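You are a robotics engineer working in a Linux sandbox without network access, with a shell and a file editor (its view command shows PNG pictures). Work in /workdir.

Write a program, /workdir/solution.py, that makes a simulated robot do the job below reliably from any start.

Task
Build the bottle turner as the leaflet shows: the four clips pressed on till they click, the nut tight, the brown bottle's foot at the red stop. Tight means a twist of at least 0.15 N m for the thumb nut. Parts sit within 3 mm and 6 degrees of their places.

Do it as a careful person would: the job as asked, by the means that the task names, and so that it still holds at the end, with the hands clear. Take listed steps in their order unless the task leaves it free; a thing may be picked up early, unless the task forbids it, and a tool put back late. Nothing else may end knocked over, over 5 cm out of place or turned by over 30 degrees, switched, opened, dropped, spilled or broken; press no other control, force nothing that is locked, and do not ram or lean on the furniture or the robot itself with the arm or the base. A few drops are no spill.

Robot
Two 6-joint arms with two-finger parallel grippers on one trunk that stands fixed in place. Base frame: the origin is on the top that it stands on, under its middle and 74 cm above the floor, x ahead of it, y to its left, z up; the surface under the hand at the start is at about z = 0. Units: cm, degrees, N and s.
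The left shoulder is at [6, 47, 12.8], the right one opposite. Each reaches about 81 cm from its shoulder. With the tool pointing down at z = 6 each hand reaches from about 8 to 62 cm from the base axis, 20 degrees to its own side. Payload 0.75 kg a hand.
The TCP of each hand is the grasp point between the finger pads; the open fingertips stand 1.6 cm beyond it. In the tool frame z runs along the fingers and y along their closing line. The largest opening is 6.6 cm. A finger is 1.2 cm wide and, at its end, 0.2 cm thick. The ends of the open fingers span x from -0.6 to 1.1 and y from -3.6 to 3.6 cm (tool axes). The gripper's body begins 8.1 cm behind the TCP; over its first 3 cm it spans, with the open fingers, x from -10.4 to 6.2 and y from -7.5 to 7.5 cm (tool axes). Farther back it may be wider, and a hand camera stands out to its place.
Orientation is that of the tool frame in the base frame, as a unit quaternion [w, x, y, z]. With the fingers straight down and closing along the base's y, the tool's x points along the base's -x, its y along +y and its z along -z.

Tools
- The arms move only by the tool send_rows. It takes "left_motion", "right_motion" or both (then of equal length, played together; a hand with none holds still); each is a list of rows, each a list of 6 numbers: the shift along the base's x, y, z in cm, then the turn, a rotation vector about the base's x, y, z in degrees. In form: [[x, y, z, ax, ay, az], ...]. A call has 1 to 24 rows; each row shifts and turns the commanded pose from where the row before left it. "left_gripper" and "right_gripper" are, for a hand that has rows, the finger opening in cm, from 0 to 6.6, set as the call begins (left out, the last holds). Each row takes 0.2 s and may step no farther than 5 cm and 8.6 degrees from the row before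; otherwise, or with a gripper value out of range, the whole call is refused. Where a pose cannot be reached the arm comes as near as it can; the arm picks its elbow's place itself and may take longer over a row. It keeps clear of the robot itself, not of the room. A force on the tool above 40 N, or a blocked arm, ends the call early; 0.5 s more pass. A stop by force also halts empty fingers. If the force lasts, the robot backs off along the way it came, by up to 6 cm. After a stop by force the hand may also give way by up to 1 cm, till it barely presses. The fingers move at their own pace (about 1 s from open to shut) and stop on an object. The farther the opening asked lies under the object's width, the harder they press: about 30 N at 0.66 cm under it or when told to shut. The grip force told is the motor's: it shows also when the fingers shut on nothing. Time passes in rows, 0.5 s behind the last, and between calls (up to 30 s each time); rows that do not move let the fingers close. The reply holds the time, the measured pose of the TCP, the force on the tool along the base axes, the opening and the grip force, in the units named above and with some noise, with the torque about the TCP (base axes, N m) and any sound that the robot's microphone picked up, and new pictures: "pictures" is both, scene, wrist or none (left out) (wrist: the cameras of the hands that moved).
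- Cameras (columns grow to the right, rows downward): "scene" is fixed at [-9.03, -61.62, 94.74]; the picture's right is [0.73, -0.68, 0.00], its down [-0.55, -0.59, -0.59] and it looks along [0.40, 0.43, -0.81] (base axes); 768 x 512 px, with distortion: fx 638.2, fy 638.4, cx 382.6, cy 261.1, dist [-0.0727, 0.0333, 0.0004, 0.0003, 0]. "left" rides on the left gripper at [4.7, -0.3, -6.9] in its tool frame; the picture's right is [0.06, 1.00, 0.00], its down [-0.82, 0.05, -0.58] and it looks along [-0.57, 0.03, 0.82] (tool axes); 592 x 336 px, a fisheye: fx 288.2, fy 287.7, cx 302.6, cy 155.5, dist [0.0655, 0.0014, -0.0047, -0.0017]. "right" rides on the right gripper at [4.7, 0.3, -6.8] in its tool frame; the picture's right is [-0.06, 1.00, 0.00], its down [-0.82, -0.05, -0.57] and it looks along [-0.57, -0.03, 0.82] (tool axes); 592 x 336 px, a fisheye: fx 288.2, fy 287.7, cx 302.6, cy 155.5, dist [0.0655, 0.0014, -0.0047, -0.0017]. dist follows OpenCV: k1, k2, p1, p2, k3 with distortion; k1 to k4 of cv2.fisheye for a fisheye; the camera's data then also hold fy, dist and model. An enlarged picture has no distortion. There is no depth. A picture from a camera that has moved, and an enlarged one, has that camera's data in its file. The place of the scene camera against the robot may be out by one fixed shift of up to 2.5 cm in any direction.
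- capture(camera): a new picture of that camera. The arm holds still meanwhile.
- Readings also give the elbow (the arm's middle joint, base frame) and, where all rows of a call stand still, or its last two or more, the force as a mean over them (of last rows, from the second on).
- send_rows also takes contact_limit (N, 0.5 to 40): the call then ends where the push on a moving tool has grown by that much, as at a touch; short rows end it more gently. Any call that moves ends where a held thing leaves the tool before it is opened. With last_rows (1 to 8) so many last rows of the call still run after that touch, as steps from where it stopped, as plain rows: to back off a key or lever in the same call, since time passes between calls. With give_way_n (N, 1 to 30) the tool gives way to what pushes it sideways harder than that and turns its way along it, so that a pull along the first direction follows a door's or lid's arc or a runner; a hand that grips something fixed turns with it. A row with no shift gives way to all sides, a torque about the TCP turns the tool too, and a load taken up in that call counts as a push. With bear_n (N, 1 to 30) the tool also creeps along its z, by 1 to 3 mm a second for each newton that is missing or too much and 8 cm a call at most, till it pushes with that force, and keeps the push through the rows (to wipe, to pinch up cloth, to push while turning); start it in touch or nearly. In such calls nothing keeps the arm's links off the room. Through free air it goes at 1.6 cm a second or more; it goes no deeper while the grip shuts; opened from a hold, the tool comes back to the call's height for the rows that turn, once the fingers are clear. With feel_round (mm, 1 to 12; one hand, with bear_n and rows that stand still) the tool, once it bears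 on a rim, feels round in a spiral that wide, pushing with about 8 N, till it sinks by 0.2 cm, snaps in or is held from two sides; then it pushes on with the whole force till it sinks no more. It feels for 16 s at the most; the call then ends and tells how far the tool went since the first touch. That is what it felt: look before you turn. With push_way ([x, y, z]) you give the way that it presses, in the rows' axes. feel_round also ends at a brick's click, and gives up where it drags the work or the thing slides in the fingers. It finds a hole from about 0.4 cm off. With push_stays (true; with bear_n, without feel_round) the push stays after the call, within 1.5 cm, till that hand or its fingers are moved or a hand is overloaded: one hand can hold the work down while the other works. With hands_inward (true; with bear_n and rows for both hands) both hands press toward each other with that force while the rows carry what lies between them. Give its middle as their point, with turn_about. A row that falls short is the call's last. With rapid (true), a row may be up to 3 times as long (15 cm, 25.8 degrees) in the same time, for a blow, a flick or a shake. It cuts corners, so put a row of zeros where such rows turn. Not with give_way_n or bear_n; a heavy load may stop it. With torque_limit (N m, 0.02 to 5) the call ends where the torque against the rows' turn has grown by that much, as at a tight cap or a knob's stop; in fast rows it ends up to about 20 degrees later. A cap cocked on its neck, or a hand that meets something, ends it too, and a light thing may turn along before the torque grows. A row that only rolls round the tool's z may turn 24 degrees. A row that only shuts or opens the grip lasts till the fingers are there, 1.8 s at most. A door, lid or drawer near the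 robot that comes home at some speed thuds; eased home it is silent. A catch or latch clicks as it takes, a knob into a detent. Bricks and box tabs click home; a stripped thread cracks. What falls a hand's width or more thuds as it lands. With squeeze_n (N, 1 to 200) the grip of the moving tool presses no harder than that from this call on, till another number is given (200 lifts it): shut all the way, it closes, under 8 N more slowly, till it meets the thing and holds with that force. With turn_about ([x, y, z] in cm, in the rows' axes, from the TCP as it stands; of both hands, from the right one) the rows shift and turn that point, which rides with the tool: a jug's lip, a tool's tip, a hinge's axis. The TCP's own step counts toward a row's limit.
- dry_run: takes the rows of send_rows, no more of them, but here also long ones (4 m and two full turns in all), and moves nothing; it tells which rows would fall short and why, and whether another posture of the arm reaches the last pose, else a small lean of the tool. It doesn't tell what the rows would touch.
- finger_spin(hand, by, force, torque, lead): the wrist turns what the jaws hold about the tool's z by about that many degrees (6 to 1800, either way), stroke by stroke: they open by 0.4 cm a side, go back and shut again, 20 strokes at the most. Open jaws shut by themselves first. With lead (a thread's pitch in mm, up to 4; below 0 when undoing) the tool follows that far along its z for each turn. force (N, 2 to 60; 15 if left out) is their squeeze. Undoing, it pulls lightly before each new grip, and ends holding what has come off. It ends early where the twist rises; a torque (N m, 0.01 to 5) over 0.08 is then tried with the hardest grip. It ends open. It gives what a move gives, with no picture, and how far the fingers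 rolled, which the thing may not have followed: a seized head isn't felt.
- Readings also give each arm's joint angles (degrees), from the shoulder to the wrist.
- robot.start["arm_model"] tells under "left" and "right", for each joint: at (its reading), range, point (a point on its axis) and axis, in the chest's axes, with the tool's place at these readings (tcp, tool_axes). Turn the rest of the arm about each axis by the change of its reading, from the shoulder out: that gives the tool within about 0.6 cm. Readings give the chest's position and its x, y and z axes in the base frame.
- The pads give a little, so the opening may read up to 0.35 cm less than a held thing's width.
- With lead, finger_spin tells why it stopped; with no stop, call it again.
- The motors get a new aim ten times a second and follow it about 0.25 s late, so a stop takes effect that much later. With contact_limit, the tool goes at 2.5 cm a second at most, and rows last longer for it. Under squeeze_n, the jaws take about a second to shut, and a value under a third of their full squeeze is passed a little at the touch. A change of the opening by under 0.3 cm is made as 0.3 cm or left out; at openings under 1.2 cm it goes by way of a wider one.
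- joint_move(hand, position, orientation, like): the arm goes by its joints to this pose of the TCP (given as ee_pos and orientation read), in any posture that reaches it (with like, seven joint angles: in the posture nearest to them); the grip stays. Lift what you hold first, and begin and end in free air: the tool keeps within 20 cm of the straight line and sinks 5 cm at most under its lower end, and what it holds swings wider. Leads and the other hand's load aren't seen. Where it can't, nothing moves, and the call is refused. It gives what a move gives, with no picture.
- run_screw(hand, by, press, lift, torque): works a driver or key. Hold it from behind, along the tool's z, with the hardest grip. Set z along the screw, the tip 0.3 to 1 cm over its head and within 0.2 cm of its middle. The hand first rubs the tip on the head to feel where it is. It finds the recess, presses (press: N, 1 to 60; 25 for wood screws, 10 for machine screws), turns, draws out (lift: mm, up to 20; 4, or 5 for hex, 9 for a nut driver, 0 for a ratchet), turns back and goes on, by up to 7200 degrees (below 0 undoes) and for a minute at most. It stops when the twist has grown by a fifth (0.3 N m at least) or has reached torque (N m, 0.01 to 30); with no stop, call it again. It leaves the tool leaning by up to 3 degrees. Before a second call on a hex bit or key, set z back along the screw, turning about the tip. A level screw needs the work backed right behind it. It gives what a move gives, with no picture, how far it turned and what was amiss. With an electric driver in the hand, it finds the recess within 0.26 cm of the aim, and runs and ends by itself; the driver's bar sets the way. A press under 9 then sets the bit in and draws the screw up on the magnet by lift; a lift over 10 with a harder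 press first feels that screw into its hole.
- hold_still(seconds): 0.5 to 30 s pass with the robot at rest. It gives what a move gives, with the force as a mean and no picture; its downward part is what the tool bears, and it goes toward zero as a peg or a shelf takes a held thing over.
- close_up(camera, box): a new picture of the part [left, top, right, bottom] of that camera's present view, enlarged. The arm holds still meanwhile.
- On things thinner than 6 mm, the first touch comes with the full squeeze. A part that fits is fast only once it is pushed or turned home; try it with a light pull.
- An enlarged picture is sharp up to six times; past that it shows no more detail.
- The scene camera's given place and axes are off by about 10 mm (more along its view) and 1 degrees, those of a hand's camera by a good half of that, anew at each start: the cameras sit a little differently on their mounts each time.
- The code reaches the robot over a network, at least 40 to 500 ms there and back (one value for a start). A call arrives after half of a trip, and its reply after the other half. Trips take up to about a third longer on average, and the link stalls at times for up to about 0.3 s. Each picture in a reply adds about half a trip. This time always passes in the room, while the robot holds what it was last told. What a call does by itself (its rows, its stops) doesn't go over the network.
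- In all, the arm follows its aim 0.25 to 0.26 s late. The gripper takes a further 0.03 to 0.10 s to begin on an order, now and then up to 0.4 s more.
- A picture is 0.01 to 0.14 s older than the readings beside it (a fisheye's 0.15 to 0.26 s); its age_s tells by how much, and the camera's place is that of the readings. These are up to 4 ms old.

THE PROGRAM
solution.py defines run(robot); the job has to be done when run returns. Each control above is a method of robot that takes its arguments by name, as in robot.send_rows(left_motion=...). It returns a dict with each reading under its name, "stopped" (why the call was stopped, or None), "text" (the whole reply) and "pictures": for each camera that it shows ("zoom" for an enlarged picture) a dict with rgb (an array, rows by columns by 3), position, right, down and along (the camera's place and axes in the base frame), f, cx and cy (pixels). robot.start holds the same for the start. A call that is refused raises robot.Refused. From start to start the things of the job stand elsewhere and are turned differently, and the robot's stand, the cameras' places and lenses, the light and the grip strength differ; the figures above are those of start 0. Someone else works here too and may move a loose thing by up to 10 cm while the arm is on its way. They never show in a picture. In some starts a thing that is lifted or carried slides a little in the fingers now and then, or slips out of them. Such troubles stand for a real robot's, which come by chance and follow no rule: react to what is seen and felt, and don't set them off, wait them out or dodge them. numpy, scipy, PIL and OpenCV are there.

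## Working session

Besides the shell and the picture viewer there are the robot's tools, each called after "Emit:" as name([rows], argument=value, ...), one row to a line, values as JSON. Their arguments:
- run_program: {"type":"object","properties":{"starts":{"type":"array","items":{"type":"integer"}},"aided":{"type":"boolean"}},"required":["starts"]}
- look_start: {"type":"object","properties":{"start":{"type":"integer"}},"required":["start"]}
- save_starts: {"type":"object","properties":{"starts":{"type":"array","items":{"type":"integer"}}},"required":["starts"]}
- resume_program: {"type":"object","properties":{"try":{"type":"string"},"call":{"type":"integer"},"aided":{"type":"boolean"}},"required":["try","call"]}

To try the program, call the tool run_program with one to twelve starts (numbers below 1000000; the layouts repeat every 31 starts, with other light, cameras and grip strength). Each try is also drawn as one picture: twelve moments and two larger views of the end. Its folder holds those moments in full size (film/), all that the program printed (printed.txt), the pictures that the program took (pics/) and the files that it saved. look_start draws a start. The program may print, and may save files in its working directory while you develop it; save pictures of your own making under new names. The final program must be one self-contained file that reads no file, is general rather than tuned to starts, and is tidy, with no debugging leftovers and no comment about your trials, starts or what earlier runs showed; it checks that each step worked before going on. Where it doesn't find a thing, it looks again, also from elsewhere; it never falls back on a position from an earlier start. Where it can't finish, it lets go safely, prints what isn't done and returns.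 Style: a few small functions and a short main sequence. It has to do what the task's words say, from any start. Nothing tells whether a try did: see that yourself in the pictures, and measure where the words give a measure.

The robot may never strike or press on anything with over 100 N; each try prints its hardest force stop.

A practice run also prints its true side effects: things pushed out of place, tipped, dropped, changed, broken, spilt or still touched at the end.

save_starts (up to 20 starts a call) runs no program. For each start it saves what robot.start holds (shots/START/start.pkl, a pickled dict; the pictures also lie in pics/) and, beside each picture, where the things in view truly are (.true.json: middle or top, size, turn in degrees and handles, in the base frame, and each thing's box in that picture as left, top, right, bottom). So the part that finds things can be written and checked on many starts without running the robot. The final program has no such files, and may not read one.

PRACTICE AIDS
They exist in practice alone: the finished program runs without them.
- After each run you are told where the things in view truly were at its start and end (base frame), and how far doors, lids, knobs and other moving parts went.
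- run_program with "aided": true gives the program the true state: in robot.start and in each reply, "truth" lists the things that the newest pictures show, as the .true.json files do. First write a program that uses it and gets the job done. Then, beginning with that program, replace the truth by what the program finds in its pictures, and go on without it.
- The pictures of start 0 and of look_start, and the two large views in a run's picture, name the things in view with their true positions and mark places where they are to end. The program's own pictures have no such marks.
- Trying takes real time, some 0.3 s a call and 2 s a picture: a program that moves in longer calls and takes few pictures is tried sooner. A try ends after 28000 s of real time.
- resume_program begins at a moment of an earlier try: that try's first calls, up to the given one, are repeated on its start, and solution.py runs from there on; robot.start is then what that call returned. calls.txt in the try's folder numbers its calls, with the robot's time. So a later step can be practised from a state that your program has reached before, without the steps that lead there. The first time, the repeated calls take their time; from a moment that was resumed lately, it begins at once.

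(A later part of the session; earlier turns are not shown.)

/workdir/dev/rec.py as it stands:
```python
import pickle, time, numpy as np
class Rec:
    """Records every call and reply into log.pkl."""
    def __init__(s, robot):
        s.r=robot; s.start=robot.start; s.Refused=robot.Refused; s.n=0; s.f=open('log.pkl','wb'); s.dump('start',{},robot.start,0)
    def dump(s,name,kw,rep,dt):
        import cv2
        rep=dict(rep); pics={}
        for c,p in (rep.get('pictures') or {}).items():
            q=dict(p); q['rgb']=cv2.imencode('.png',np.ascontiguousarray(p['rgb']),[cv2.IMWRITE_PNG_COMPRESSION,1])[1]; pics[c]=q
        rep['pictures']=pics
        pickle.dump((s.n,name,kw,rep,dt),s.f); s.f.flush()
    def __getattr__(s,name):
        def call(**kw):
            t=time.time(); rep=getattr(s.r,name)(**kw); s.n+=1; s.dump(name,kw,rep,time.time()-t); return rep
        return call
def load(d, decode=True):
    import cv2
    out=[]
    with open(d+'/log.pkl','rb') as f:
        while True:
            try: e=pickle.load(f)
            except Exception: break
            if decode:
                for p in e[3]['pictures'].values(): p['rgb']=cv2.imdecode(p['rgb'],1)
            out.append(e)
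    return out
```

```bash
cd /workdir; cat src/g_bench.py src/h_survey.py
```

```text
# ---------------------------------------------------------------- the bench: what is where, and ways round it


WALLS = np.array([72, 73])
BACK = 6  # how far behind a grip the hand pauses to look
LEANS = range(-54, 61, 6)
STROKE = 60  # the hand turns the nut from this many degrees before its goal to as many after it
DETOURS = [np.array([0, -rise, rise * pull, 0, 0, 0]) for rise in (0, 5, 10, 16, 24, 34) for pull in (0, 0.8)[:1 + (rise > 0)]]
STOCK = {BOTTLE: 1, HOPPER: 1, PEG: 1, POST: 1, ARM: 1, NUT: 1, PAN: 1, ROLLER: 2, BLOCK: 4, CLIP: 4}


class Thing:
    """pose is None while it isn't found; home is where its support stands; seat is its place on the base, once fitted."""

    def __init__(self, kind, pose=None):
        self.kind, self.pose, self.home, self.seat, self.score = kind, pose, None, None, 0
        self.last_place, self.failed_grasps = None, []

    def lose(self):
        self.last_place, self.pose, self.seat, self.score = self.pose[:3, 3], None, None, 0


# One way to take a thing: the hand, the turn that suits it, and the tool's pose on the thing so turned.
Plan = namedtuple("Plan", "cost hand thing turn grasp width", defaults=[None] * 5)


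def opening(width, play):
    return min(width + play, OPEN)


class Bench:
    def __init__(self, robot):
        self.hands = [Hand(robot, side) for side in ("left", "right")]
        self.things = [Thing(PEDESTAL, frame(hand.shoulder * [1, 1, 0])) for hand in self.hands] + [Thing(POLE, frame())]
        self.base, self.easel = Thing(BASE), Thing(EASEL)
        self.things += [self.base, self.easel] + [Thing(kind) for kind in STOCK for _ in range(STOCK[kind])]

    def loose(self, *kinds):
        return [thing for thing in self.things if thing.kind in kinds and thing.seat is None]

    def shapes(self, *skip):
        return ([(thing.kind.shape, thing.pose) for thing in self.things if thing.pose is not None and thing not in skip]
                + [(thing.kind.support.shape, thing.home) for thing in self.things if thing.home is not None])

    def shift_base(self, pose):
        self.base.pose = pose
        for thing in self.things:
            if thing.seat is not None:
                thing.pose = pose @ thing.seat

    def covers(self, picture, *skip):
        return picture.fingers + self.shapes(*skip)

    def clearances(self, points, skip):
        """How near the points come to the table, the walls and each thing."""
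        gaps = [points[:, 2].min(), (WALLS - abs(points[:, :2])).min()]
        for shape, pose in self.shapes(skip):
            local = apply(inv(pose), points)
            near = local[((local > shape.low - 4) & (local < shape.high + 4)).all(1)]
            if len(near):
                gaps.append(shape.distance(near).min())
        return np.array(gaps)

    def effort(self, hand, pose, width, rise, skip):
        """The cost of working at a tool pose: the arm's strain and the hand's nearness to things."""
        postures = [hand.solve(each) for each in (pose, pose @ at(-BACK), moved(pose, (0, 0, rise)))]
        cost = sum(hand.strain(joints) for joints in postures)
        for joints in postures:
            if cost < np.inf:
                gaps = self.clearances(hand.points(joints, width), skip)
                cost += np.sum(np.clip(1 - gaps / 1.2, 0, 1) ** 2) if gaps.min() > 0.05 else np.inf
        return cost

    def put_efforts(self, hand, thing, goal, grasp, width):
        """The effort at the goal for each turn that leaves the thing as it is; the nut's is that of a whole stroke."""
        kind = thing.kind
        efforts = [self.effort(hand, goal @ turn @ grasp, opening(width, 0.8), kind.depth + 2, thing) for turn in kind.turns]
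        steps = STROKE // kind.symmetry if kind is NUT else 0
        return np.mean([np.roll(efforts, step) for step in range(-steps, steps + 1)], 0)

    def plan(self, thing, start, goal, grips):
        """The easiest way to take the thing from the start to the goal."""
        kind, best = thing.kind, Plan(np.inf)
        for lean, hand, (point, heading, width) in product(sorted(LEANS, key=abs), self.hands, grips):
            grasp = pointing(point, heading, lean) @ frame(-PAD)
            cost = ((lean - 3) / 30) ** 2 + sum(np.exp(-20 * abs(grasp - failed)[:3, :3].max() ** 2) for failed in thing.failed_grasps)
            if cost >= best.cost:
                continue
            takes = [self.effort(hand, start @ turn @ grasp, opening(width, 1.6), 1, thing) for turn in kind.turns]
            cost += 0.7 * min(takes)
            if cost < best.cost:
                cost += min(self.put_efforts(hand, thing, goal, grasp, width))
            if cost < best.cost:
                best = Plan(cost, hand, thing, kind.turns[np.argmin(takes)], grasp, width)
        return best

    def free_spots(self, thing):
        """Resting poses on the table with room round them."""
        points = thing.kind.shape.points[::9]
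        for x, y, heading in product((16, 24, 32, 40), range(-36, 37, 9), range(0, 360, 90)):
            pose = frame((x, y, 0), (0, 0, heading)) @ thing.kind.rests[0]
            if heading < thing.kind.symmetry and self.clearances(apply(pose, points), thing)[1:].min() > 3.9:
                yield pose

    def swing(self, hand, pose, **options):
        """Go to a pose by the joints, in an arch that clears what is known."""
        hand.pin_command()
        start, end = hand.joints, hand.solve(pose)
        load = apply(hand.hold, hand.load.kind.shape.points[::9]) if hand.load else np.zeros((0, 3))

        def path(detour, count):
            phase = np.linspace(0, np.pi, count + 1)[1:, None]
            return start + (1 - np.cos(phase)) / 2 * (end - start) + np.sin(phase) * detour

        def risk(detour):
            cost = 0.01 * abs(detour).sum()
            for joints in path(detour, 16)[:-1]:
                points = np.r_[hand.points(joints, hand.width), apply(hand.forward(joints + hand.offsets)[2], load)]
                gaps = self.clearances(points, hand.load)
                cost += np.sum(np.clip(1 - gaps / 4, 0, 2) ** 2 + 20 * (gaps < 0.3)) + min(hand.strain(joints), 20) / 4
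            return cost

        detour = min(DETOURS, key=risk)
        count = int(np.max((abs(end - start) / 2 + abs(detour)) * np.pi / [4, 4, 5, 7, 7, 7])) + 3
        hand.follow([*path(detour, count), end], **options)
        if hand.reply["stopped"]:
            raise Setback("the hand was held up on its way")


# ---------------------------------------------------------------- the survey


FAINT, CLEAR = 0.42, 0.58  # scores of a fit that may be, and of one that surely is, the thing looked for
# x, y, z, heading and lean of the left hand where it looks for things; the right hand's are their mirror image
OUTLOOKS = [(24, 28, 28, -20, -20), (37, 33, 26, 0, 15), (28, 22, 26, 25, -15), (30, 44, 26, -50, -10), (24, 10, 26, -30, -15),
            (40, 20, 24, 10, 10), (38, 50, 24, 0, 10)]


def levelled(pose, kind):
    """The pose that a thing of this kind has when it rests there."""
    def upright(rest):
        link = pose @ inv(rest)
        return frame((*link[:2, 3], 0), (0, 0, heading_of(link))) @ rest
    return min(map(upright, kind.rests), key=lambda each: np.linalg.norm(gap(each, pose) * [1, 1, 1, 0.05, 0.05, 0.05]))


def sight(picture, thing, covers, shift, turn, blur=0.4):
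    """Fit a thing near where it is thought to be; blur is the doubt in the camera's pose."""
    cov = (spread(thing.pose, frame(thing.pose[:3, 3]), (shift, shift, 0.05), (0.2, 0.2, turn))
           + spread(thing.pose, picture.pose, 0.4 * blur, blur))
    return fit(picture, thing.kind.shape, thing.pose, cov, covers)


def outlook(hand, x, y, z, heading, lean):
    return pointing((x, hand.sign * y, z), hand.sign * heading, lean)


def calibrate(bench, views):
    """Fit the offsets of all joints, and the base's place, to views of the base."""
    def misses(x):
        base, found = frame((x[0], x[1], 0), (0, 0, x[2])), [x[3:] / np.tile([1, 0.6, 0.5, 2.5, 1, 1.7], 2)]
        for hand, joints, tool in views:
            offsets = x[3:9] if hand.sign > 0 else x[9:]
            found.append(gap(hand.forward(joints + offsets)[2], base @ tool) / np.repeat([0.12, 0.25], 3))
        return np.concatenate(found)

    start = np.r_[gap(np.eye(4), bench.base.pose)[[0, 1, 5]], np.zeros(12)]
    result = least_squares(misses, start, loss="soft_l1", f_scale=2)
    x = result.x
    print("calib", x.round(2), np.abs(result.fun[12:]).reshape(-1, 6).max(1).round(1))
    bench.base.pose = frame((x[0], x[1], 0), (0, 0, x[2]))
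    bench.hands[0].offsets, bench.hands[1].offsets = x[3:9], x[9:]


def park(bench, hand):
    bench.swing(hand, outlook(hand, 24, 40, 27, -20, 0))


def make_way(bench, hand):
    """Park the other hand, unless it already stands high on its own side."""
    for other in bench.hands:
        if other is not hand and (other.sign * other.pose[1, 3] < 27 or other.pose[2, 3] < 22):
            park(bench, other)


def survey_base(bench):
    views, leaflets = [], []
    for hand in bench.hands:
        bench.swing(hand, outlook(hand, *OUTLOOKS[0]))
    for hand in bench.hands:
        hand.look()
        for view in [(26, 8, 26, -10, 5), (22, 2, 20, 20, 20), (33, 14, 22, -65, 15)]:
            shift = (0, 0, 0) if bench.base.pose is None else bench.base.pose[:3, 3] - [33, 0, 0]
            bench.swing(hand, moved(outlook(hand, *view), shift))
            picture = hand.look()
            found = max(candidates(picture, BASE, picture.fingers, 2.5, 2), key=lambda each: each.share, default=None)
            print("base", hand.side, found and round(found.share, 2))
            if found and found.share > 0.6:
                views.append((hand, hand.joints, inv(found.pose) @ hand.pose))
                guess = frame((51.5, found.pose[1, 3], 0))
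                leaflet = fit(picture, LEAFLET.shape, guess, spread(guess, guess, (2.5, 4, 0.5), (1, 2, 5)), picture.fingers)
                leaflets.append((leaflet.score * leaflet.whole, inv(found.pose) @ leaflet.pose))
                if bench.base.pose is None:
                    bench.base.pose, bench.easel.pose = levelled(found.pose, BASE), guess
        park(bench, hand)
    calibrate(bench, views)
    bench.easel.pose = levelled(bench.base.pose @ max(leaflets, key=lambda each: each[0])[1], EASEL)
    print("leaflet", [round(each[0], 2) for each in leaflets], gap(np.eye(4), bench.easel.pose))


def scan(bench, picture, kind):
    """Enter the loose things of this kind that the picture shows."""
    things = bench.loose(kind)
    covers = picture.fingers + [each for each in bench.shapes(*things) if not kind.support or each[0] is not kind.support.shape]
    for found in candidates(picture, kind, covers, 0.5, len(things) + 2):
        score, points = found.score * min(1, 0.35 + found.whole), apply(found.pose, kind.shape.points[::7])
        twins = [thing for thing in things if thing.pose is not None and kind.shape.distance(apply(inv(thing.pose), points)).min() < 0]
        thing = min(twins or things, key=lambda each: each.score)
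        if score > max(thing.score, FAINT):
            thing.pose, thing.score = levelled(found.pose, kind), score
            thing.home = thing.pose if kind.support else None


def overlook(hand, point, distance):
    """A tool pose from which the hand's camera sees the table round this point."""
    heading = np.degrees(np.arctan2(*(point - hand.shoulder)[1::-1]))
    poses = {lean: pointing((*point[:2], 0), heading, lean) @ at(-distance) for lean in range(-20, 61, 10)}
    return poses[min(poses, key=lambda lean: hand.strain(hand.solve(poses[lean])) + ((lean + 10) / 40) ** 2)]


def search(bench, kinds, enough):
    """Look where lost things last were, then from one outlook after another, till all score enough."""
    views = []
    for thing in bench.loose(*kinds):
        if thing.pose is None and thing.last_place is not None:
            hand = min(bench.hands, key=lambda each: np.linalg.norm(each.shoulder - thing.last_place))
            views += [(hand, overlook(hand, thing.last_place, distance)) for distance in (20, 28)]
    views += [(hand, outlook(hand, *view)) for view in OUTLOOKS for hand in bench.hands]
    for k, (hand, pose) in enumerate(views):
        make_way(bench, hand)
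        bench.swing(hand, pose, width=OPEN)
        picture = hand.look()
        for kind in kinds:
            if any(thing.score < 0.75 for thing in bench.loose(kind)):
                scan(bench, picture, kind)
        print("scan", k, hand.side, [round(thing.score * 100) for thing in bench.loose(*kinds)])
        if all(thing.score > (enough if k > 2 else CLEAR) for thing in bench.loose(*kinds)):
            return


def find_base(bench, hand):
    """Look for the base round the place where it was."""
    for shift in (0, 10, -10):
        bench.swing(hand, overlook(hand, bench.base.pose[:3, 3] + [-3, hand.sign * shift, 0], 26))
        picture = hand.look()
        found = max(candidates(picture, BASE, picture.fingers, 0.5, 3), key=lambda each: each.share, default=None)
        print("find base", found and (found.share, gap(bench.base.pose, found.pose)))
        if found and found.share > 0.5:
            return bench.shift_base(levelled(found.pose, BASE))
```

```bash
cd /workdir; cat src/i_work.py src/j_main.py; cat dev/drive.py; cat build.py
```

```text
# ---------------------------------------------------------------- taking a part


def take(bench, plan):
    """Look at the thing from nearer and nearer, grip it and lift it."""
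    hand, thing = plan.hand, plan.thing
    print("== take", thing.kind.name, hand.side, "cost %.1f lean %d" % (plan.cost, np.degrees(np.arcsin(-plan.grasp[2, 0]))), plan.width, thing.pose[:3, 3], hand.reply.get("clock"), hand.robot.n)
    thing.pose = thing.pose @ plan.turn
    make_way(bench, hand)
    bench.swing(hand, thing.pose @ plan.grasp @ at(-BACK), width=opening(plan.width, 1.6))
    for backs, doubt in (((2.8,), 0.35), ((1.2, 0), 0.12)):
        picture = hand.look(NEAR)
        found = sight(picture, thing, bench.covers(picture, thing), doubt, 15 * doubt)
        print("see %.2f %.2f %d" % (found.share, found.score, found.seen), gap(thing.pose, found.pose))
        if found.score < FAINT:
            thing.lose()
            raise Setback(f"the {thing.kind.name} isn't where it was")
        thing.pose = found.pose
        thing.failed_grasps.append(plan.grasp)
        for back in backs:
            hand.settle(thing.pose @ plan.grasp @ at(-back), 0.25 if back else 0.12, PAD)
        thing.failed_grasps.pop()
    hold = inv(hand.pose) @ thing.pose
    hand.grip(0)
    print("grip", hand.width, gap(inv(plan.grasp), hold))
    if abs(hand.width + 0.1 - plan.width) > 0.35:
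        hand.grip(opening(plan.width, 1.6))
        thing.failed_grasps.append(plan.grasp)
        raise Setback(f"the fingers missed the {thing.kind.name}")
    hand.load, hand.hold, hand.held_width = thing, hold, hand.width
    hand.glide(moved(hand.pose, (0, 0, 4)))


def let_go(hand):
    """Take the load off the arm, open the fingers a little and draw them back."""
    hand.load = None
    hand.follow([hand.joints] * 3, free=False, width=opening(hand.held_width + 0.1, 0.8))
    hand.glide(hand.pose @ at(-BACK), free=False)


def turned_goal(bench, hand, goal):
    """The goal, turned as suits the way the load is held, and the effort there."""
    efforts = bench.put_efforts(hand, hand.load, goal, inv(hand.hold), hand.held_width)
    return goal @ hand.load.kind.turns[np.argmin(efforts)], min(efforts)


def set_down(bench, hand, spot):
    """Put the load down on the table."""
    thing, goal = hand.load, turned_goal(bench, hand, spot)[0]
    print("== set down", thing.kind.name, goal[:3, 3])
    bench.swing(hand, moved(goal, (0, 0, 4)) @ inv(hand.hold))
    hand.look(NEAR)
    hand.settle(moved(goal, (0, 0, 0.8)) @ inv(hand.hold), 0.3, PAD)
    lower(hand, goal, -0.4)
    let_go(hand)
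    thing.pose, thing.failed_grasps = goal, []


def restage(bench, things, goal):
    """Move one of the things to a spot on the table from where it can be taken to the goal."""
    options = []
    for thing in things:
        kind, spots = thing.kind, list(bench.free_spots(thing))
        for spot in sorted(spots, key=lambda each: np.linalg.norm(each[:3, 3] - (thing.pose + goal)[:3, 3] / 2))[:8]:
            first = bench.plan(thing, thing.pose, spot, kind.grips + kind.spare_grips)
            options.append((first.cost + bench.plan(thing, spot, goal, kind.grips).cost, first, spot))
    return min(options, key=lambda option: option[0], default=(np.inf, None, None))


def fetch(bench, kind, goal):
    """Take up a loose thing of this kind in a grip that suits the goal; gives the hand."""
    for _ in range(3):
        if any(thing.pose is None for thing in bench.loose(kind)):
            search(bench, [kind], CLEAR)
        things = [thing for thing in bench.loose(kind) if thing.pose is not None]
        plan = min((bench.plan(thing, thing.pose, goal, kind.grips) for thing in things), key=lambda each: each.cost, default=Plan(np.inf))
        cost, first, spot = restage(bench, things, goal) if plan.cost > 3.5 and not kind.support else (np.inf, None, None)
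        if plan.cost == cost == np.inf:
            for thing in things:
                thing.lose()
            break
        if plan.cost < cost + 1:
            take(bench, plan)
            return plan.hand
        take(bench, first)
        set_down(bench, first.hand, spot)
    raise Setback(f"no {kind.name} is found within reach")


# ---------------------------------------------------------------- fitting a part


def over(goal, kind, up):
    return goal @ frame((kind.slant * max(up, 0), 0, up))


def height(hand, goal):
    """How far the load is above its goal."""
    return (hand.pose @ hand.hold)[2, 3] - goal[2, 3]


def lower(hand, goal, up):
    """Push the load down toward that height over its goal."""
    heights = np.linspace(height(hand, goal), up, int(abs(height(hand, goal) - up) / 0.35) + 2)[1:]
    hand.follow([hand.solve(over(goal, hand.load.kind, each) @ inv(hand.hold)) for each in heights], free=False)
    print("  lower %.2f" % up, gap(np.eye(4), inv(goal) @ hand.pose @ hand.hold), hand.reply[hand.side + "_ft_force"], hand.reply["stopped"] or "", hand.heard)


def locate(bench, hand, picture, host):
    """Where the host of a seat appears in this picture."""
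    found = sight(picture, bench.base, bench.covers(picture, bench.base, hand.load), 0.3, 1.5)
    print("base %.2f %.2f %d" % (found.share, found.score, found.seen), gap(bench.base.pose, found.pose))
    if found.score < CLEAR:
        hand.glide(moved(hand.pose, (0, 0, 5)), free=False)
        find_base(bench, hand)
        raise Setback("the base isn't where it was")
    base = found.pose
    bench.shift_base(levelled(base, BASE))
    if host is bench.base:
        return base
    guess = base @ host.seat
    cov = spread(guess, guess, *host.kind.play) + spread(guess, picture.pose, 0.03, 0.1)
    found = fit(picture, host.kind.shape, guess, cov, bench.covers(picture, host, hand.load))
    print("host %.2f %.2f %d" % (found.share, found.score, found.seen), gap(np.eye(4), inv(guess) @ found.pose))
    link = inv(base) @ found.pose
    return base @ frame(link[:3, 3], (0, 0, heading_of(link)))


def seated(kind, miss):
    """Whether a thing that is off its seat by this pose sits well."""
    miss = gap(np.eye(4), miss)
    return np.linalg.norm(miss[:2]) < 0.25 and abs(miss[2]) < 0.25 and np.linalg.norm(miss[3:5 if kind.symmetry < 90 else 6]) < 5


def insert(bench, hand, host, seat):
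    """Bring the load over its seat by eye and push it in; where it meets the rim, feel for the hole."""
    kind = hand.load.kind
    goal, effort = turned_goal(bench, hand, host.pose @ seat)
    print("== insert", kind.name, "effort %.1f" % effort, hand.robot.n)
    seat = inv(host.pose) @ goal @ about_z(STROKE * (kind is NUT))
    bench.swing(hand, over(host.pose @ seat, kind, kind.depth + 4) @ inv(hand.hold))
    for up, within in ((1.5, 0.3), (0.8, 0.15), (0.35, 0.08)):
        goal = locate(bench, hand, hand.look(NEAR), host) @ seat
        hand.settle(over(goal, kind, kind.depth + up) @ inv(hand.hold), within, hand.hold[:3, 3])
    hand.heard = ""
    while height(hand, goal) > 0.2:
        before = height(hand, goal)
        lower(hand, goal, max(before - 1.1, -0.5))
        if height(hand, goal) > max(before - 0.5, 0.4):
            hand.send(np.zeros((3, 6)), bear_n=10, feel_round=4, push_way=[0, 0, -1])
            print("  feel", gap(np.eye(4), inv(goal) @ hand.pose @ hand.hold), hand.reply["stopped"], hand.heard)
        if height(hand, goal) > before - 0.3:
            break
    goal = locate(bench, hand, hand.look(NEAR), host) @ seat
    print("in", gap(np.eye(4), inv(goal) @ hand.load.pose))
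    if not seated(kind, inv(goal) @ hand.load.pose):
        raise Setback(f"the {kind.name} didn't go in")
    return goal


def inspect(bench, hand, thing, host, seat):
    """Check by eye that the thing sits in its seat; if not, it counts as loose again."""
    picture = hand.look(NEAR)
    goal = locate(bench, hand, picture, host) @ seat
    found = fit(picture, thing.kind.shape, goal, spread(goal, goal, (0.2, 0.2, 0.4), (4, 2, 3)), bench.covers(picture, thing))
    print("final %.2f %.2f %d" % (found.share, found.score, found.seen), gap(np.eye(4), inv(goal) @ found.pose))


def mount(bench, kind, host, seat, fasten=None):
    """Fit a thing of this kind into the seat on its host."""
    hand = next((hand for hand in bench.hands if hand.load), None) or fetch(bench, kind, host.pose @ seat)
    thing = hand.load
    goal = insert(bench, hand, host, seat)
    if fasten:
        fasten(hand, goal)
    thing.seat = inv(bench.base.pose) @ host.pose @ seat
    thing.pose = bench.base.pose @ thing.seat
    let_go(hand)
    inspect(bench, hand, thing, host, seat)
    return thing


def press(hand, goal):
    """Bear straight down on the clip, harder and harder, till it snaps."""
    start = aim = hand.pose
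    for force in (12, 20, 26, 32, 38):
        hand.follow([hand.solve(aim)] * 2, free=False, push=force)
        drift = apply(hand.pose, PAD) - apply(start, PAD)
        print("  press", force, drift, gap(start, hand.pose)[3:], hand.reply[hand.side + "_ft_force"], hand.reply["stopped"] or "", hand.heard)
        if "snap" in hand.heard or hand.reply["stopped"] or np.linalg.norm(drift) > 0.5:
            break
        aim = moved(aim, -drift * [1, 1, 0])
    hand.follow([hand.solve(start)] * 2, free=False)


def stroke(hand, axis, hold, end, **options):
    """Turn the hand about the z of this frame till what it holds has that heading."""
    start = heading_of(inv(axis) @ hand.pose @ hold)
    headings = np.r_[np.linspace(start, end, int(abs(end - start) / 7.5) + 2)[1:], end]
    hand.follow([hand.solve(axis @ about_z(heading) @ inv(hold)) for heading in headings], free=False, **options)
    twist = np.dot(hand.reply[hand.side + "_moment"], hand.pose[:3, 2])
    turned_by = start - heading_of(inv(axis) @ hand.pose @ hold)
    print("  stroke", gap(np.eye(4), inv(axis) @ hand.pose @ hold), "%.2f" % twist, hand.width, (hand.reply["stopped"] or "")[:70], hand.heard)
    return turned_by


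def engage(hand, goal):
    """Give the nut its first turn, pressing lightly."""
    stroke(hand, goal @ at(-0.3, (0, 0, -STROKE)), hand.hold, -STROKE, torque_limit=0.22)


def tighten(bench, nut, arm):
    """Turn the nut stroke by stroke till the twist stops the hand twice running."""
    plan = bench.plan(nut, nut.pose, nut.pose, NUT.grips)
    hand, hold = plan.hand, inv(plan.grasp)
    seat = NUT.turns[np.argmin(bench.put_efforts(hand, nut, nut.pose, plan.grasp, plan.width))]
    print("== tighten cost %.1f lean %d" % (plan.cost, np.degrees(np.arcsin(-plan.grasp[2, 0]))), hand.robot.n)
    bench.swing(hand, nut.pose @ seat @ about_z(STROKE) @ plan.grasp @ at(-3), width=3.6)
    stopped = False
    for _ in range(40):
        stud = locate(bench, hand, hand.look(NEAR), arm)
        axis = stud @ about_z(-heading_of(inv(bench.base.pose) @ stud)) @ at(nut.seat[2, 3] - arm.seat[2, 3]) @ seat
        hand.settle(axis @ about_z(STROKE) @ plan.grasp, 0.12, PAD)
        hand.grip(0)
        turned_by = stroke(hand, axis, hold, -STROKE, torque_limit=0.22)
        tight, stopped = stopped and turned_by < 20, "torque" in (hand.reply["stopped"] or "")
        nut.seat[2, 3] = max(nut.seat[2, 3] - turned_by / 3600, arm.seat[2, 3] + 0.6)
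        hand.grip(3.6)
        hand.pin_command()
        if tight and stopped:
            return hand.glide(hand.pose @ at(-BACK), free=False)
        stroke(hand, axis, hold, STROKE)
    raise Setback("the thumb nut doesn't get tight")


# ---------------------------------------------------------------- the job


class GiveUp(Exception):
    """A step failed time after time."""


def persist(bench, step, *arguments):
    """Do a step; after a setback lift the hands clear and try again."""
    for attempt in range(8):
        try:
            for hand in bench.hands:
                if attempt and hand.pose[2, 3] < 20:
                    hand.glide(moved(hand.pose, (0, 0, 5)), free=False)
            return step(bench, *arguments)
        except Setback as setback:
            print(f"Setback: {setback}.")
            reason = str(setback)
    raise GiveUp(reason)


def build(bench):
    base = bench.base
    blocks = [persist(bench, mount, BLOCK, base, frame((x, y, 1.2))) for x, y in BLOCK_HOLES]
    persist(bench, mount, PEG, base, frame((-11, -2, 1.2)))
    for y in (0.6, -4.6):
        persist(bench, mount, ROLLER, base, frame((-5, y, 5.4)))
    for block in reversed(blocks):
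        persist(bench, mount, CLIP, block, at(4.2), press)
    persist(bench, mount, PAN, base, frame((10, -2, 1.2)))
    post = persist(bench, mount, POST, base, frame((7.8, 5.5, 1.2)))
    persist(bench, mount, BOTTLE, base, frame((0, -2, 8.85)))
    arm = persist(bench, mount, ARM, post, at(12))
    nut = persist(bench, mount, NUT, arm, at(1.3), engage)
    persist(bench, tighten, nut, arm)
    persist(bench, mount, HOPPER, arm, frame((0, -7.5, -2)))


def run(robot):
    bench = Bench(robot)
    try:
        persist(bench, survey_base)
        persist(bench, search, list(STOCK), FAINT)
        build(bench)
    except GiveUp as reason:
        print(f"Not done: {reason}.")
    for hand in bench.hands:
        park(bench, hand)
from aid import *
import traceback,time
NOM={'stop peg':[(-11,-2,5.4)],'bearing block':[(x,y,3.7) for x,y in BLOCK_HOLES],'roller':[(-5,.6,5.4),(-5,-4.6,5.4)],'bearing clip':[(x,y,6.05) for x,y in BLOCK_HOLES],
 'hopper post':[(7.8,5.5,7.9)],'catch pan':[(10,-2,2.7)],'small brown bottle':[(.05,-2,8.85)],'hopper arm':[(7.8,1.65,13.2)],'sand hopper':[(7.8,-2,14.4)]}
def judge(T):
    b=[t for t in T if t['name']=='turner base'][0]; B=frame([*b['centre'][:2],0],[0,0,b['yaw']]); out=[]
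    for t in T:
        if t['name'] in NOM:
            c=apply(inv(B),t['centre']); d=min((c-n for n in NOM[t['name']]),key=np.linalg.norm); yaw=(t['yaw']-b['yaw']+45)%90-45
            out.append('%s %s%s t%s%s'%(t['name'].split()[-1][:4],','.join('%.0f'%(x*10) for x in d),'' if t['name'] in('stop peg','sand hopper') else ' y%.0f'%yaw,t.get('tilt'),' !!' if np.linalg.norm(d)>.3 else ''))
    print('JUDGE(mm)',len(out),'; '.join(out))
def go(robot,state=None,stop=99):
    robot=setup(robot); done=[]; count=[0]; orig=core.persist; t0=time.time()
    if state:
        bench,done=restore(robot,'/workdir/runs/'+state); robot.n=int(state.split('_')[-1][:-4])
        for h in bench.hands: h.note(robot.start if 'right_ee_pos' in robot.start else robot.hold_still(seconds=.5))
        core.Bench=lambda robot: bench
    def persist(bench,step,*args):
        k=count[0]; count[0]+=1
        if k<len(done): return None if done[k] is None else bench.things[done[k]]
        if k>=stop: raise core.GiveUp('dev stop')
        save(bench,robot,'%d %s'%(k,step.__name__),list(done))
        r=orig(bench,step,*args); done.append(bench.things.index(r) if isinstance(r,Thing) else None); return r
    core.persist=persist; fits=open('fits.pkl','wb'); fit0=core.fit; names={id(k.shape):n for n,k in ALL.items()}
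    def fit(picture,shape,*a):
        r=fit0(picture,shape,*a)
        if id(shape) in names: pickle.dump((robot.n,names[id(shape)],picture.pose,r.pose,r.score,picture.cast),fits); fits.flush()
        return r
    core.fit=fit
    try: core.run(robot)
    except Exception: traceback.print_exc(file=sys.stdout)
    T=robot.capture(camera='scene').get('truth')
    if T: judge(T)
    print('real %.0f s'%(time.time()-t0))
import glob,sys
src=''.join(open(f).read() for f in sorted(glob.glob('/workdir/src/[a-z]_*.py')))
open('/workdir/dev/core.py','w').write(src)
```

View /workdir/start0/pics/000_scene.png

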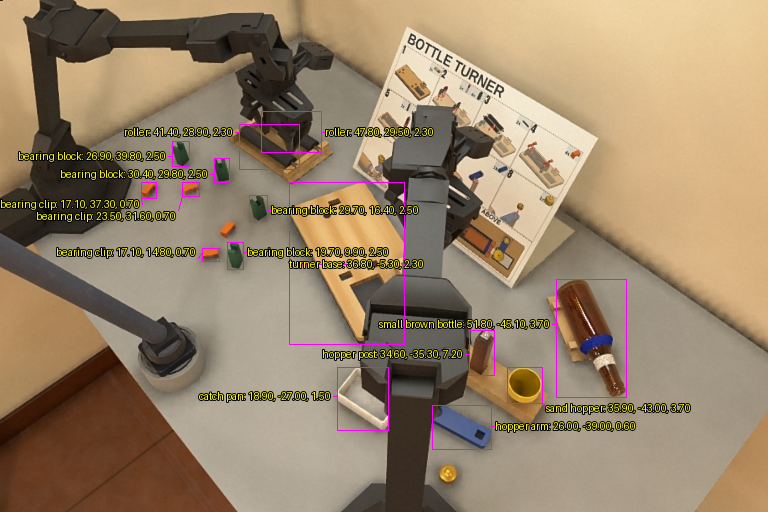

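```bash
cd /workdir; grep -n "== take hopper post" -A32 runs/027_start3/out.txt | cut -c1-220; cat dev/aid.py dev/ov.py dev/tr.py dev/show.py dev/refit.py
```

```text
357:== take hopper post right cost 0.1 lean 0 1.8 [ 33.54 -31.27   0.5 ] 586.6 354
358-see 0.70 0.70 277 [-0.21  0.18  0.18  0.18  0.25 -0.35]
359-  settle 1 [ 0.02 -0.11 -0.22]
360-see 0.70 0.68 362 [ 0.01 -0.03 -0.02  0.    0.1   0.08]
361-  settle 1 [-0.16 -0.03 -0.06]
362-  settle 3 [-0.01 -0.13 -0.03]
363-grip 1.71 [ 0.16  0.02  0.03 -0.2   0.22  0.26]
364-== insert hopper post effort 0.0 366
365-held 0.67 0.67 589 [-0.03 -0.11 -0.07  0.81 -0.12  0.02] 
366-base 0.99 0.98 630 [-0.07  0.11  0.02  0.11  0.27  0.16]
367-  settle 1 [0.06 0.04 0.03]
368-held 0.67 0.49 589 [ 0.   -0.   -0.   -0.    0.    0.03] 
369-base 0.90 0.87 839 [-0.    0.01  0.02  0.16  0.35  0.11]
370-  settle 1 [ 0.01 -0.01  0.19]
371-held 0.67 0.65 589 [ 0.    0.    0.   -0.02  0.01 -0.02] 
372-base 0.89 0.86 827 [ 0.02 -0.03  0.01  0.25  0.39 -0.  ]
373-  settle 1 [ 0.02  0.01 -0.09]
374-  lower 2.74 [ 0.02 -0.11  2.68 -0.15 -0.11  0.13] [1.6, 1.4, 4.8]  
375-  lower 1.58 [-0.   -0.06  1.58 -0.06 -0.19 -0.05] [1.8, 1.2, 4.1]  
376-  lower 0.48 [-0.02 -0.08  0.46 -0.13 -0.13 -0.01] [1.8, -0.1, 4.5]  
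377-  lower -0.50 [ 0.25 -0.15  0.27 -0.37 -0.81 -0.12] [5.5, 6.1, 19.7]  
378-held 0.58 0.42 600 [ 0.24  0.1  -0.03 -0.65  1.57  0.04] 
379-base 0.85 0.87 706 [ 0.07  0.02 -0.01  0.22 -0.09 -0.26]
380-in [-0.04  0.02  0.29  0.64  0.75  0.09]
381-Setback: the hopper post didn't go in.
382-== insert hopper post effort 0.0 380
383-held 0.66 0.51 612 [-0.04 -0.02  0.    0.15 -0.28 -0.11] 
384-base 1.00 0.98 636 [-0.07 -0.   -0.02  0.08  0.31  0.12]
385-  settle 1 [0.05 0.09 0.04]
386-held 0.66 0.49 612 [ 0.   -0.    0.    0.01  0.01  0.1 ] 
387-base 0.97 0.96 642 [-0.    0.02  0.01  0.17  0.35  0.03]
388-  settle 2 [ 0.09 -0.04  0.01]
389-held 0.65 0.49 612 [-0.    0.   -0.   -0.   -0.   -0.03] 
import sys; sys.path[:0]=['/workdir/dev','/workdir']
from rec import Rec
import core
from core import *
np.set_printoptions(precision=2,suppress=True,linewidth=220)
KINDS={'stop peg':PEG,'bearing block':BLOCK,'roller':ROLLER,'bearing clip':CLIP,'hopper post':POST,'catch pan':PAN,'small brown bottle':BOTTLE,'hopper arm':ARM,'sand hopper':HOPPER}
def tw(T): return gap(np.eye(4),T)
def setup(robot):
    sys.stdout=open('out.txt','w',buffering=1)
    return Rec(robot)
def from_truth(bench,T):
    b=[t for t in T if t['name']=='turner base'][0]; B=frame([*b['centre'][:2],0],[0,0,b['yaw']]); C=bench.base.pose@inv(B); print('world shift',tw(C))
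    for t in T:
        if t['name'] in KINDS: k=KINDS[t['name']]; bench.add(k,C@frame([*t['centre'][:2],0],[0,0,t['yaw']])@k.rests[0])
def of(bench,kind): return [t for t in bench.things if t.kind is kind]
def compare(bench,T):
    b=[t for t in T if t['name']=='turner base'][0]; B=frame([*b['centre'][:2],0],[0,0,b['yaw']]); C=bench.base.pose@inv(B); print('world shift',tw(C))
    for t in T:
        if t['name'] in KINDS:
            k=KINDS[t['name']]; G=C@frame([*t['centre'][:2],0],[0,0,t['yaw']])@k.rests[0]
            ds=[gap(G,th.pose) for th in of(bench,k) if th.pose is not None]; print('  ',t['name'],min(ds,key=lambda d:np.linalg.norm(d[:2]))[[0,1,5]] if ds else None)

import pickle,os,glob
ALL={k.name:k for k in vars(core).values() if isinstance(k,Kind)}; ALL.update({k.name+'/s':k.support for k in list(ALL.values()) if k.support})
NAME={id(k):n for n,k in ALL.items()}
def save(bench,robot,tag,extra=None):
    H=[{k:v for k,v in vars(h).items() if k not in('robot','reply','load')} for h in bench.hands]
    for d,h in zip(H,bench.hands): d['load']=bench.things.index(h.load) if h.load else None
    T=[(NAME[id(t.kind)],{k:v for k,v in vars(t).items() if k!='kind'}) for t in bench.things]
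    pickle.dump((H,T,bench.things.index(bench.base),extra),open('state_%d.pkl'%robot.n,'wb')); print('== SAVED',robot.n,tag,bench.hands[0].reply['clock'],bench.hands[1].reply['clock'])
def restore(robot,path):
    H,T,b,extra=pickle.load(open(path,'rb')); bench=Bench.__new__(Bench); bench.hands=[]; bench.things=[]
    for n,d in T: t=Thing(ALL[n],None); vars(t).update(d); bench.things.append(t)
    for d in H: h=Hand.__new__(Hand); vars(h).update(d); h.robot=robot; h.load=None if d['load'] is None else bench.things[d['load']]; h.reply={'clock':0,'stopped':None}; bench.hands.append(h)
    bench.base=bench.things[b]; bench.easel=bench.things[b+1]; return bench,extra
def truth_rel(h,name):
    T=h.robot.capture(camera='scene')['truth']; b=[t for t in T if t['name']=='turner base']
    for t in T:
        if t['name']==name and b:
            B=frame([*b[0]['centre'][:2],0],[0,0,b[0]['yaw']]); c=apply(inv(B),t['centre'])
            if abs(c[0])<17 and abs(c[1])<9: print('   TRUE',name,c,t['yaw']-b[0]['yaw'],t['tilt'],t['foot_top_z'])
"""ov.py RUN call call ... : close-ups with the outlines of the fits that the program made on them (needs fits.pkl)"""
from aid import *
from tools import overlay,montage,load
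run=sys.argv[1]; want=[int(a) for a in sys.argv[2:] if a.isdigit()]; crop=[a for a in sys.argv[2:] if a.startswith('c')]
log={e[0]:e for e in load('../runs/'+run,False)}; F={}
with open('../runs/%s/fits.pkl'%run,'rb') as f:
    while True:
        try: n,name,cam,pose,score,cast=pickle.load(f)
        except Exception: break
        F.setdefault(n,{}); old=F[n].get(name)
        if old is None or score>old[2]+.07: F[n][name]=(cam,pose,score,cast)
ims=[];lab=[]
for n in want:
    while log[n][1]!='close_up': n+=1
    d=dict(log[n][3]['pictures']['zoom']); d['rgb']=cv2.imdecode(d['rgb'],1); fs=F.get(n,{})
    cam,_,_,cast=next(iter(fs.values())) if fs else (np.eye(4),0,0,(0,0)); P=Picture(d,cam,cast)
    items=[(ALL[k].shape,v[1]) for k,v in fs.items() if not(crop and k in('base','leaflet'))]
    ims.append(overlay(P,items,3,int(crop[0][1:])) if crop else overlay(P,items,1)); lab.append(str(n))
montage(ims,'../tmp/m.png',min(len(ims),4 if crop else 3),1 if crop else min(1,2.3/min(len(ims),3)),lab)
"""tr.py RUN a b name : true pose of a thing in the base's frame, at each picture"""
from aid import *
from rec import load
log=load('../runs/'+sys.argv[1],False); a,b=int(sys.argv[2]),int(sys.argv[3]); B=None
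for n,name,kw,rep,dt in log:
    T=rep.get('truth') or []
    for t in T:
        if t['name']=='turner base': B=frame([*t['centre'][:2],0],[0,0,t['yaw']])
    if a<=n<=b and (name=='close_up' or len(sys.argv)>5):
        for t in T:
            if sys.argv[4] in t['name']: print(n,name,apply(inv(B),t['centre']),t['yaw'],t['tilt'],t['foot_top_z'],tw(B)[[0,1,5]])
"""show.py run first last : montage of the close-ups between two calls, and a list of the calls"""
from tools import *
log=load('../runs/'+sys.argv[1]); a,b=int(sys.argv[2]),int(sys.argv[3]); ims=[];lab=[]
for n,name,kw,rep,dt in log[a:b+1]:
    if name=='close_up': ims.append(np.ascontiguousarray(rep['pictures']['zoom']['rgb'][:,:,::-1])); lab.append(str(n))
    elif len(sys.argv)>4:
        side=sys.argv[4]; print(n,name,len(kw.get(side+'_motion',[])),{k:v for k,v in kw.items() if 'motion' not in k and k not in('position','orientation')},rep.get(side+'_ee_pos'),rep.get(side+'_ft_force'),rep.get(side+'_gripper_width'),rep.get('stopped') or '',[l for l in rep['text'].split('\n') if 'heard' in l or 'reach' in l or 'short' in l] or '')
if ims: montage(ims,'../tmp/m.png',min(len(ims),4),min(1,2.6/min(len(ims),4)),lab)
"""refit.py RUN : replay a run offline with the present code, to write fits.pkl (works while the call sequence is the same)"""
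import sys,os; sys.path.insert(0,'/workdir/dev')
import drive,aid
from replay import Replay,Stop
run=sys.argv[1]; os.makedirs('/workdir/tmp/replay',exist_ok=True); os.chdir('/workdir/tmp/replay')
R=Replay('/workdir/runs/'+run,int(sys.argv[3]) if len(sys.argv)>3 else 10**9); state=None
if len(sys.argv)>2 and sys.argv[2]!='0':
    state=run+'/state_%s.pkl'%sys.argv[2]; n=int(sys.argv[2]); k=[e[0] for e in R.log].index(n); R.n=k
    R.start=[e[3] for e in R.log[:k+1] if 'right_ee_pos' in e[3]][-1]
aid.Rec.dump=lambda *a:None
try: drive.go(R,state)
except (Stop,AssertionError): pass
os.system('cp fits.pkl /workdir/runs/%s/'%run)
```

```bash
cd /workdir/dev; cat tools.py; python3 ov.py 027_start3 355 358 368 378
```

```text
import sys; sys.path.insert(0,'/workdir')
import core, vis, numpy as np, cv2
from core import *
from rec import load
from montage import montage
from col import white
np.set_printoptions(precision=2,suppress=True,linewidth=200)
def tw(T): return gap(np.eye(4),T)
def campose(p): return from_axes([p['right'],p['down'],p['along']],p['position'])
def zooms(d):
    log=load(d); st=log[0][3]; cast={c:white(vis.Picture(st['pictures'][c]))[[0,2]] for c in ('left','right','scene')}
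    out=[];last=st
    for n,name,kw,rep,dt in log:
        if 'left_ee_pos' in rep: last=rep
        if name=='close_up':
            p=rep['pictures']['zoom']; P=Picture(p,campose(p),cast[kw['camera']]); P.data=p; P.side=kw['camera']; P.r=last; P.n=n; out.append(P)
    return st,out
def overlay(P,items,scale=1,crop=False):
    im=cv2.resize(np.ascontiguousarray(P.data['rgb'][:,:,::-1]),None,fx=scale,fy=scale,interpolation=cv2.INTER_CUBIC); allu=[]
    for it in items:
        o=Outline(P,it[0],it[1],it[2] if len(it)>2 else ())
        if not len(o.pixels): continue
        off,cl=o.offsets(P,3); allu.append(o.pixels)
        for p,f,c in zip(o.pixels,off,cl):
            col=(0,255,0) if c>.7 and abs(f)<1.5 else (255,255,0) if c>.3 and abs(f)<1.5 else (255,0,255)
            cv2.circle(im,tuple(int(round(((v+.5)*scale-.5)*16)) for v in p),14,col,-1,cv2.LINE_AA,4)
    if crop and allu:
        u=np.concatenate(allu)*scale; c=(u.min(0)+u.max(0))/2; h=(u.max(0)-u.min(0)).max()/2*1.2+10
        im=cv2.warpAffine(im,np.array([[1,0,h-c[0]],[0,1,h-c[1]]])*crop/2/h,(crop,crop),flags=cv2.INTER_AREA)
    return im
def old(pieces):
    s=vis.Shape()
    for c,e,so in pieces: s.E.append(e); s.solids+=so; s.tags+=[(c,int(not so))]*len(e)
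    return s
def param_fit(make,par,free,obs,rounds=(8,6,4,3,3),psig=.3):
    """obs: list of dict(P,T,guess,cov,arg,key); poses shared by key. Gauss-Newton over parameters and poses."""
    keys=sorted({o['key'] for o in obs}); par0=dict(par); n=len(free); pose={o['key']:o['T'] for o in obs}; first={o['key']:o for o in obs}
    for reach in rounds:
        cache={}; rows=[]
        for o in obs:
            a=o.get('arg')
            if a not in cache: cache[a]=[make(par,a)]+[make({**par,f:par[f]+1e-4},a) for f in free]
            S=cache[a]; T=pose[o['key']]; ol=Outline(o['P'],S[0],T,o.get('covers',()))
            if len(ol.pixels)<8: continue
            off,cl=ol.offsets(o['P'],reach); J=np.zeros((len(off),n+6*len(keys))); k=keys.index(o['key']); J[:,n+6*k:n+6*k+6]=ol.slope
            for j,s in enumerate(S[1:]):
                if s.points.shape==S[0].points.shape: J[:,j]=(ol.slope[:,:3]*(s.points-S[0].points)[ol.index]).sum(1)*1e4
            rows.append((J,off,cl*ol.length/max(ol.length.sum(),100)*80))
        J,off,w=(np.concatenate(x) for x in zip(*rows)); H0=np.zeros((J.shape[1],)*2); d=np.zeros(J.shape[1]); H0[:n,:n]=np.eye(n)/psig**2; d[:n]=[par[f]-par0[f] for f in free]
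        for k,key in enumerate(keys): sl=slice(n+6*k,n+6*k+6); H0[sl,sl]=np.linalg.inv(first[key]['cov']); d[sl]=tw(inv(first[key]['guess'])@pose[key])
        x=np.zeros(J.shape[1])
        for sc in np.maximum(reach*np.array([.7,.35,.2,.1]),.6):
            pull=J.T*w/(1+((off-J@x)/sc)**2); C=np.linalg.inv(H0+pull@J); x=C@(pull@off-H0@d)
        for j,f in enumerate(free): par[f]+=x[j]
        for k,key in enumerate(keys): pose[key]=pose[key]@frame(x[n+6*k:n+6*k+3],x[n+6*k+3:n+6*k+6])
    for o in obs: o['T']=pose[o['key']]
    print('median res %.2f'%np.median(abs(off-J@x)[w>0]),{f:'%.3f+-%.3f'%(par[f],C[j,j]**.5) for j,f in enumerate(free)})
def pinhole(p,f=220,size=592):
    V=vis.Picture(p); g=np.stack(np.meshgrid(np.arange(size),np.arange(size)),-1); X=np.dstack([(g-[size/2,size*.35])/f,np.ones((size,size))])
    u=V.project(apply(V.T,X)).astype(np.float32); return dict(p,rgb=cv2.remap(V.rgb,u[...,0],u[...,1],cv2.INTER_CUBIC,borderMode=cv2.BORDER_REPLICATE),f=f,cx=size/2,cy=size*.35)
```

View /workdir/tmp/m.png

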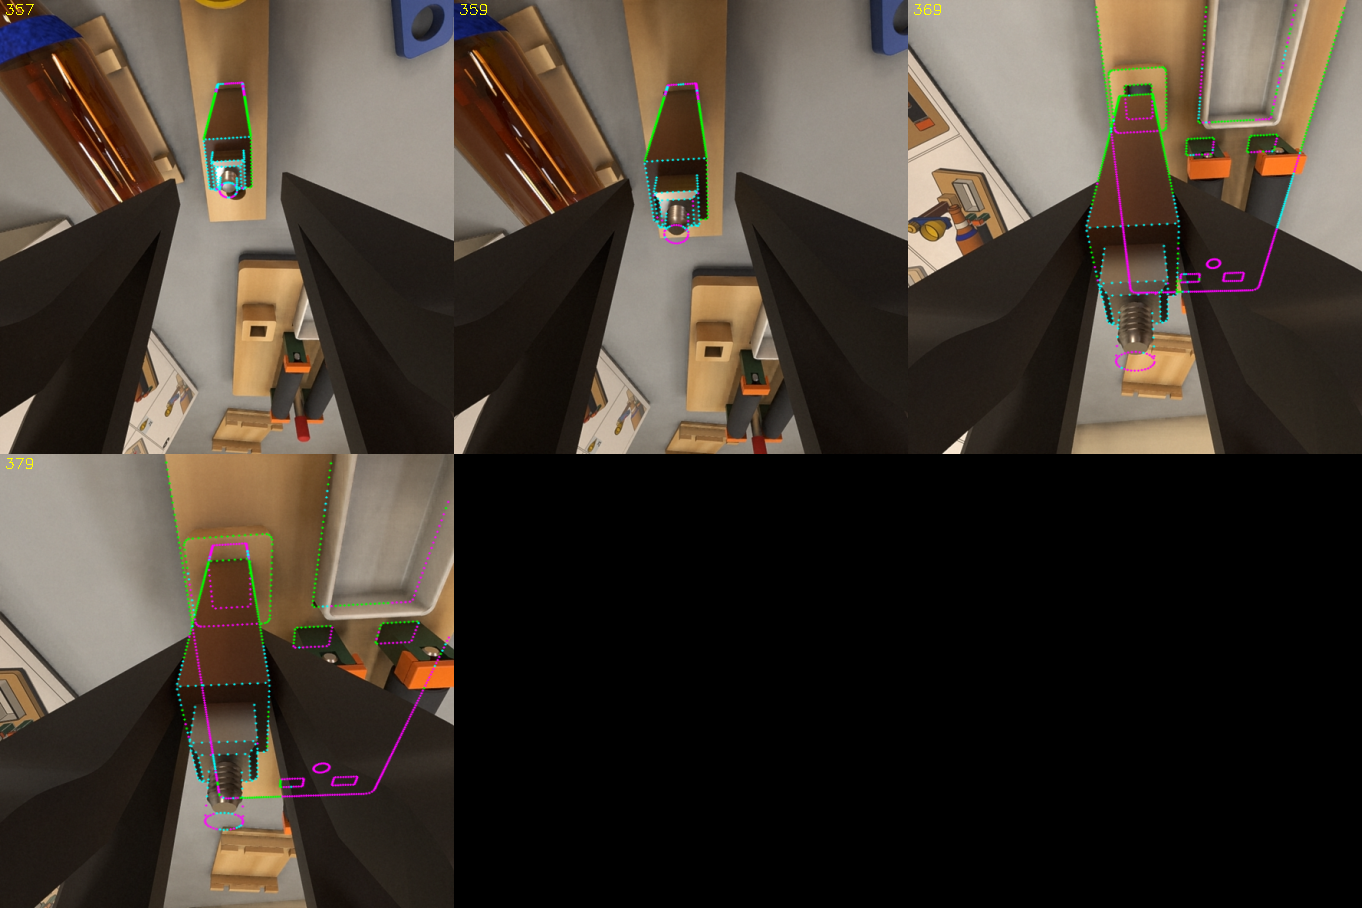

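```bash
cd /workdir/dev; ls ../runs | tail -22; python3 tr.py 022_start11 0 999 "hopper arm" all | tail -2; python3 tr.py 022_start11 0 999 "post" all | tail -1;  python3 - <<'E'
from tools import *
for r in ['019_start11','020_start11','022_start11']:
    log=load('../runs/'+r,False); print(r,[(e[0],e[2].get('camera')[0]) for e in log if e[1]=='close_up'])
E
```

```text
012_start9
013_start0
014_start22
014_start5
015_start3
015_start9
016_start1
016_start13
017_start0
018_start11
018_start25
019_start11
019_start25
020_start11
021_start11
022_start11
023_start11
024_start11
025_start4
026_start4
027_start12
027_start3
62 close_up [ 8.02  1.44 13.3 ] -83.0 1 [12.6, 14.0] [ 32.4  -8.8 -86. ]
63 send_rows [ 8.02  1.44 13.3 ] -83.0 1 [12.6, 14.0] [ 32.4  -8.8 -86. ]
63 send_rows [7.79 5.37 7.9 ] 94.0 1 [1.2, 14.6] [ 32.4  -8.8 -86. ]
019_start11 [(5, 'l'), (7, 'l'), (10, 'l'), (13, 'l'), (15, 'r'), (17, 'r'), (19, 'r'), (22, 'r'), (25, 'l'), (27, 'r'), (29, 'l'), (31, 'r'), (33, 'l'), (38, 'r'), (41, 'r'), (48, 'r'), (50, 'r'), (58, 'r'), (61, 'r'), (64, 'r'), (70, 'r'), (72, 'r'), (81, 'r')]
020_start11 [(3, 'r'), (6, 'r'), (11, 'r'), (15, 'r'), (19, 'r'), (21, 'r'), (23, 'r'), (25, 'r'), (27, 'r')]
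022_start11 [(35, 'r'), (39, 'r'), (43, 'r'), (47, 'r'), (51, 'r'), (56, 'r'), (59, 'r'), (62, 'r')]
```

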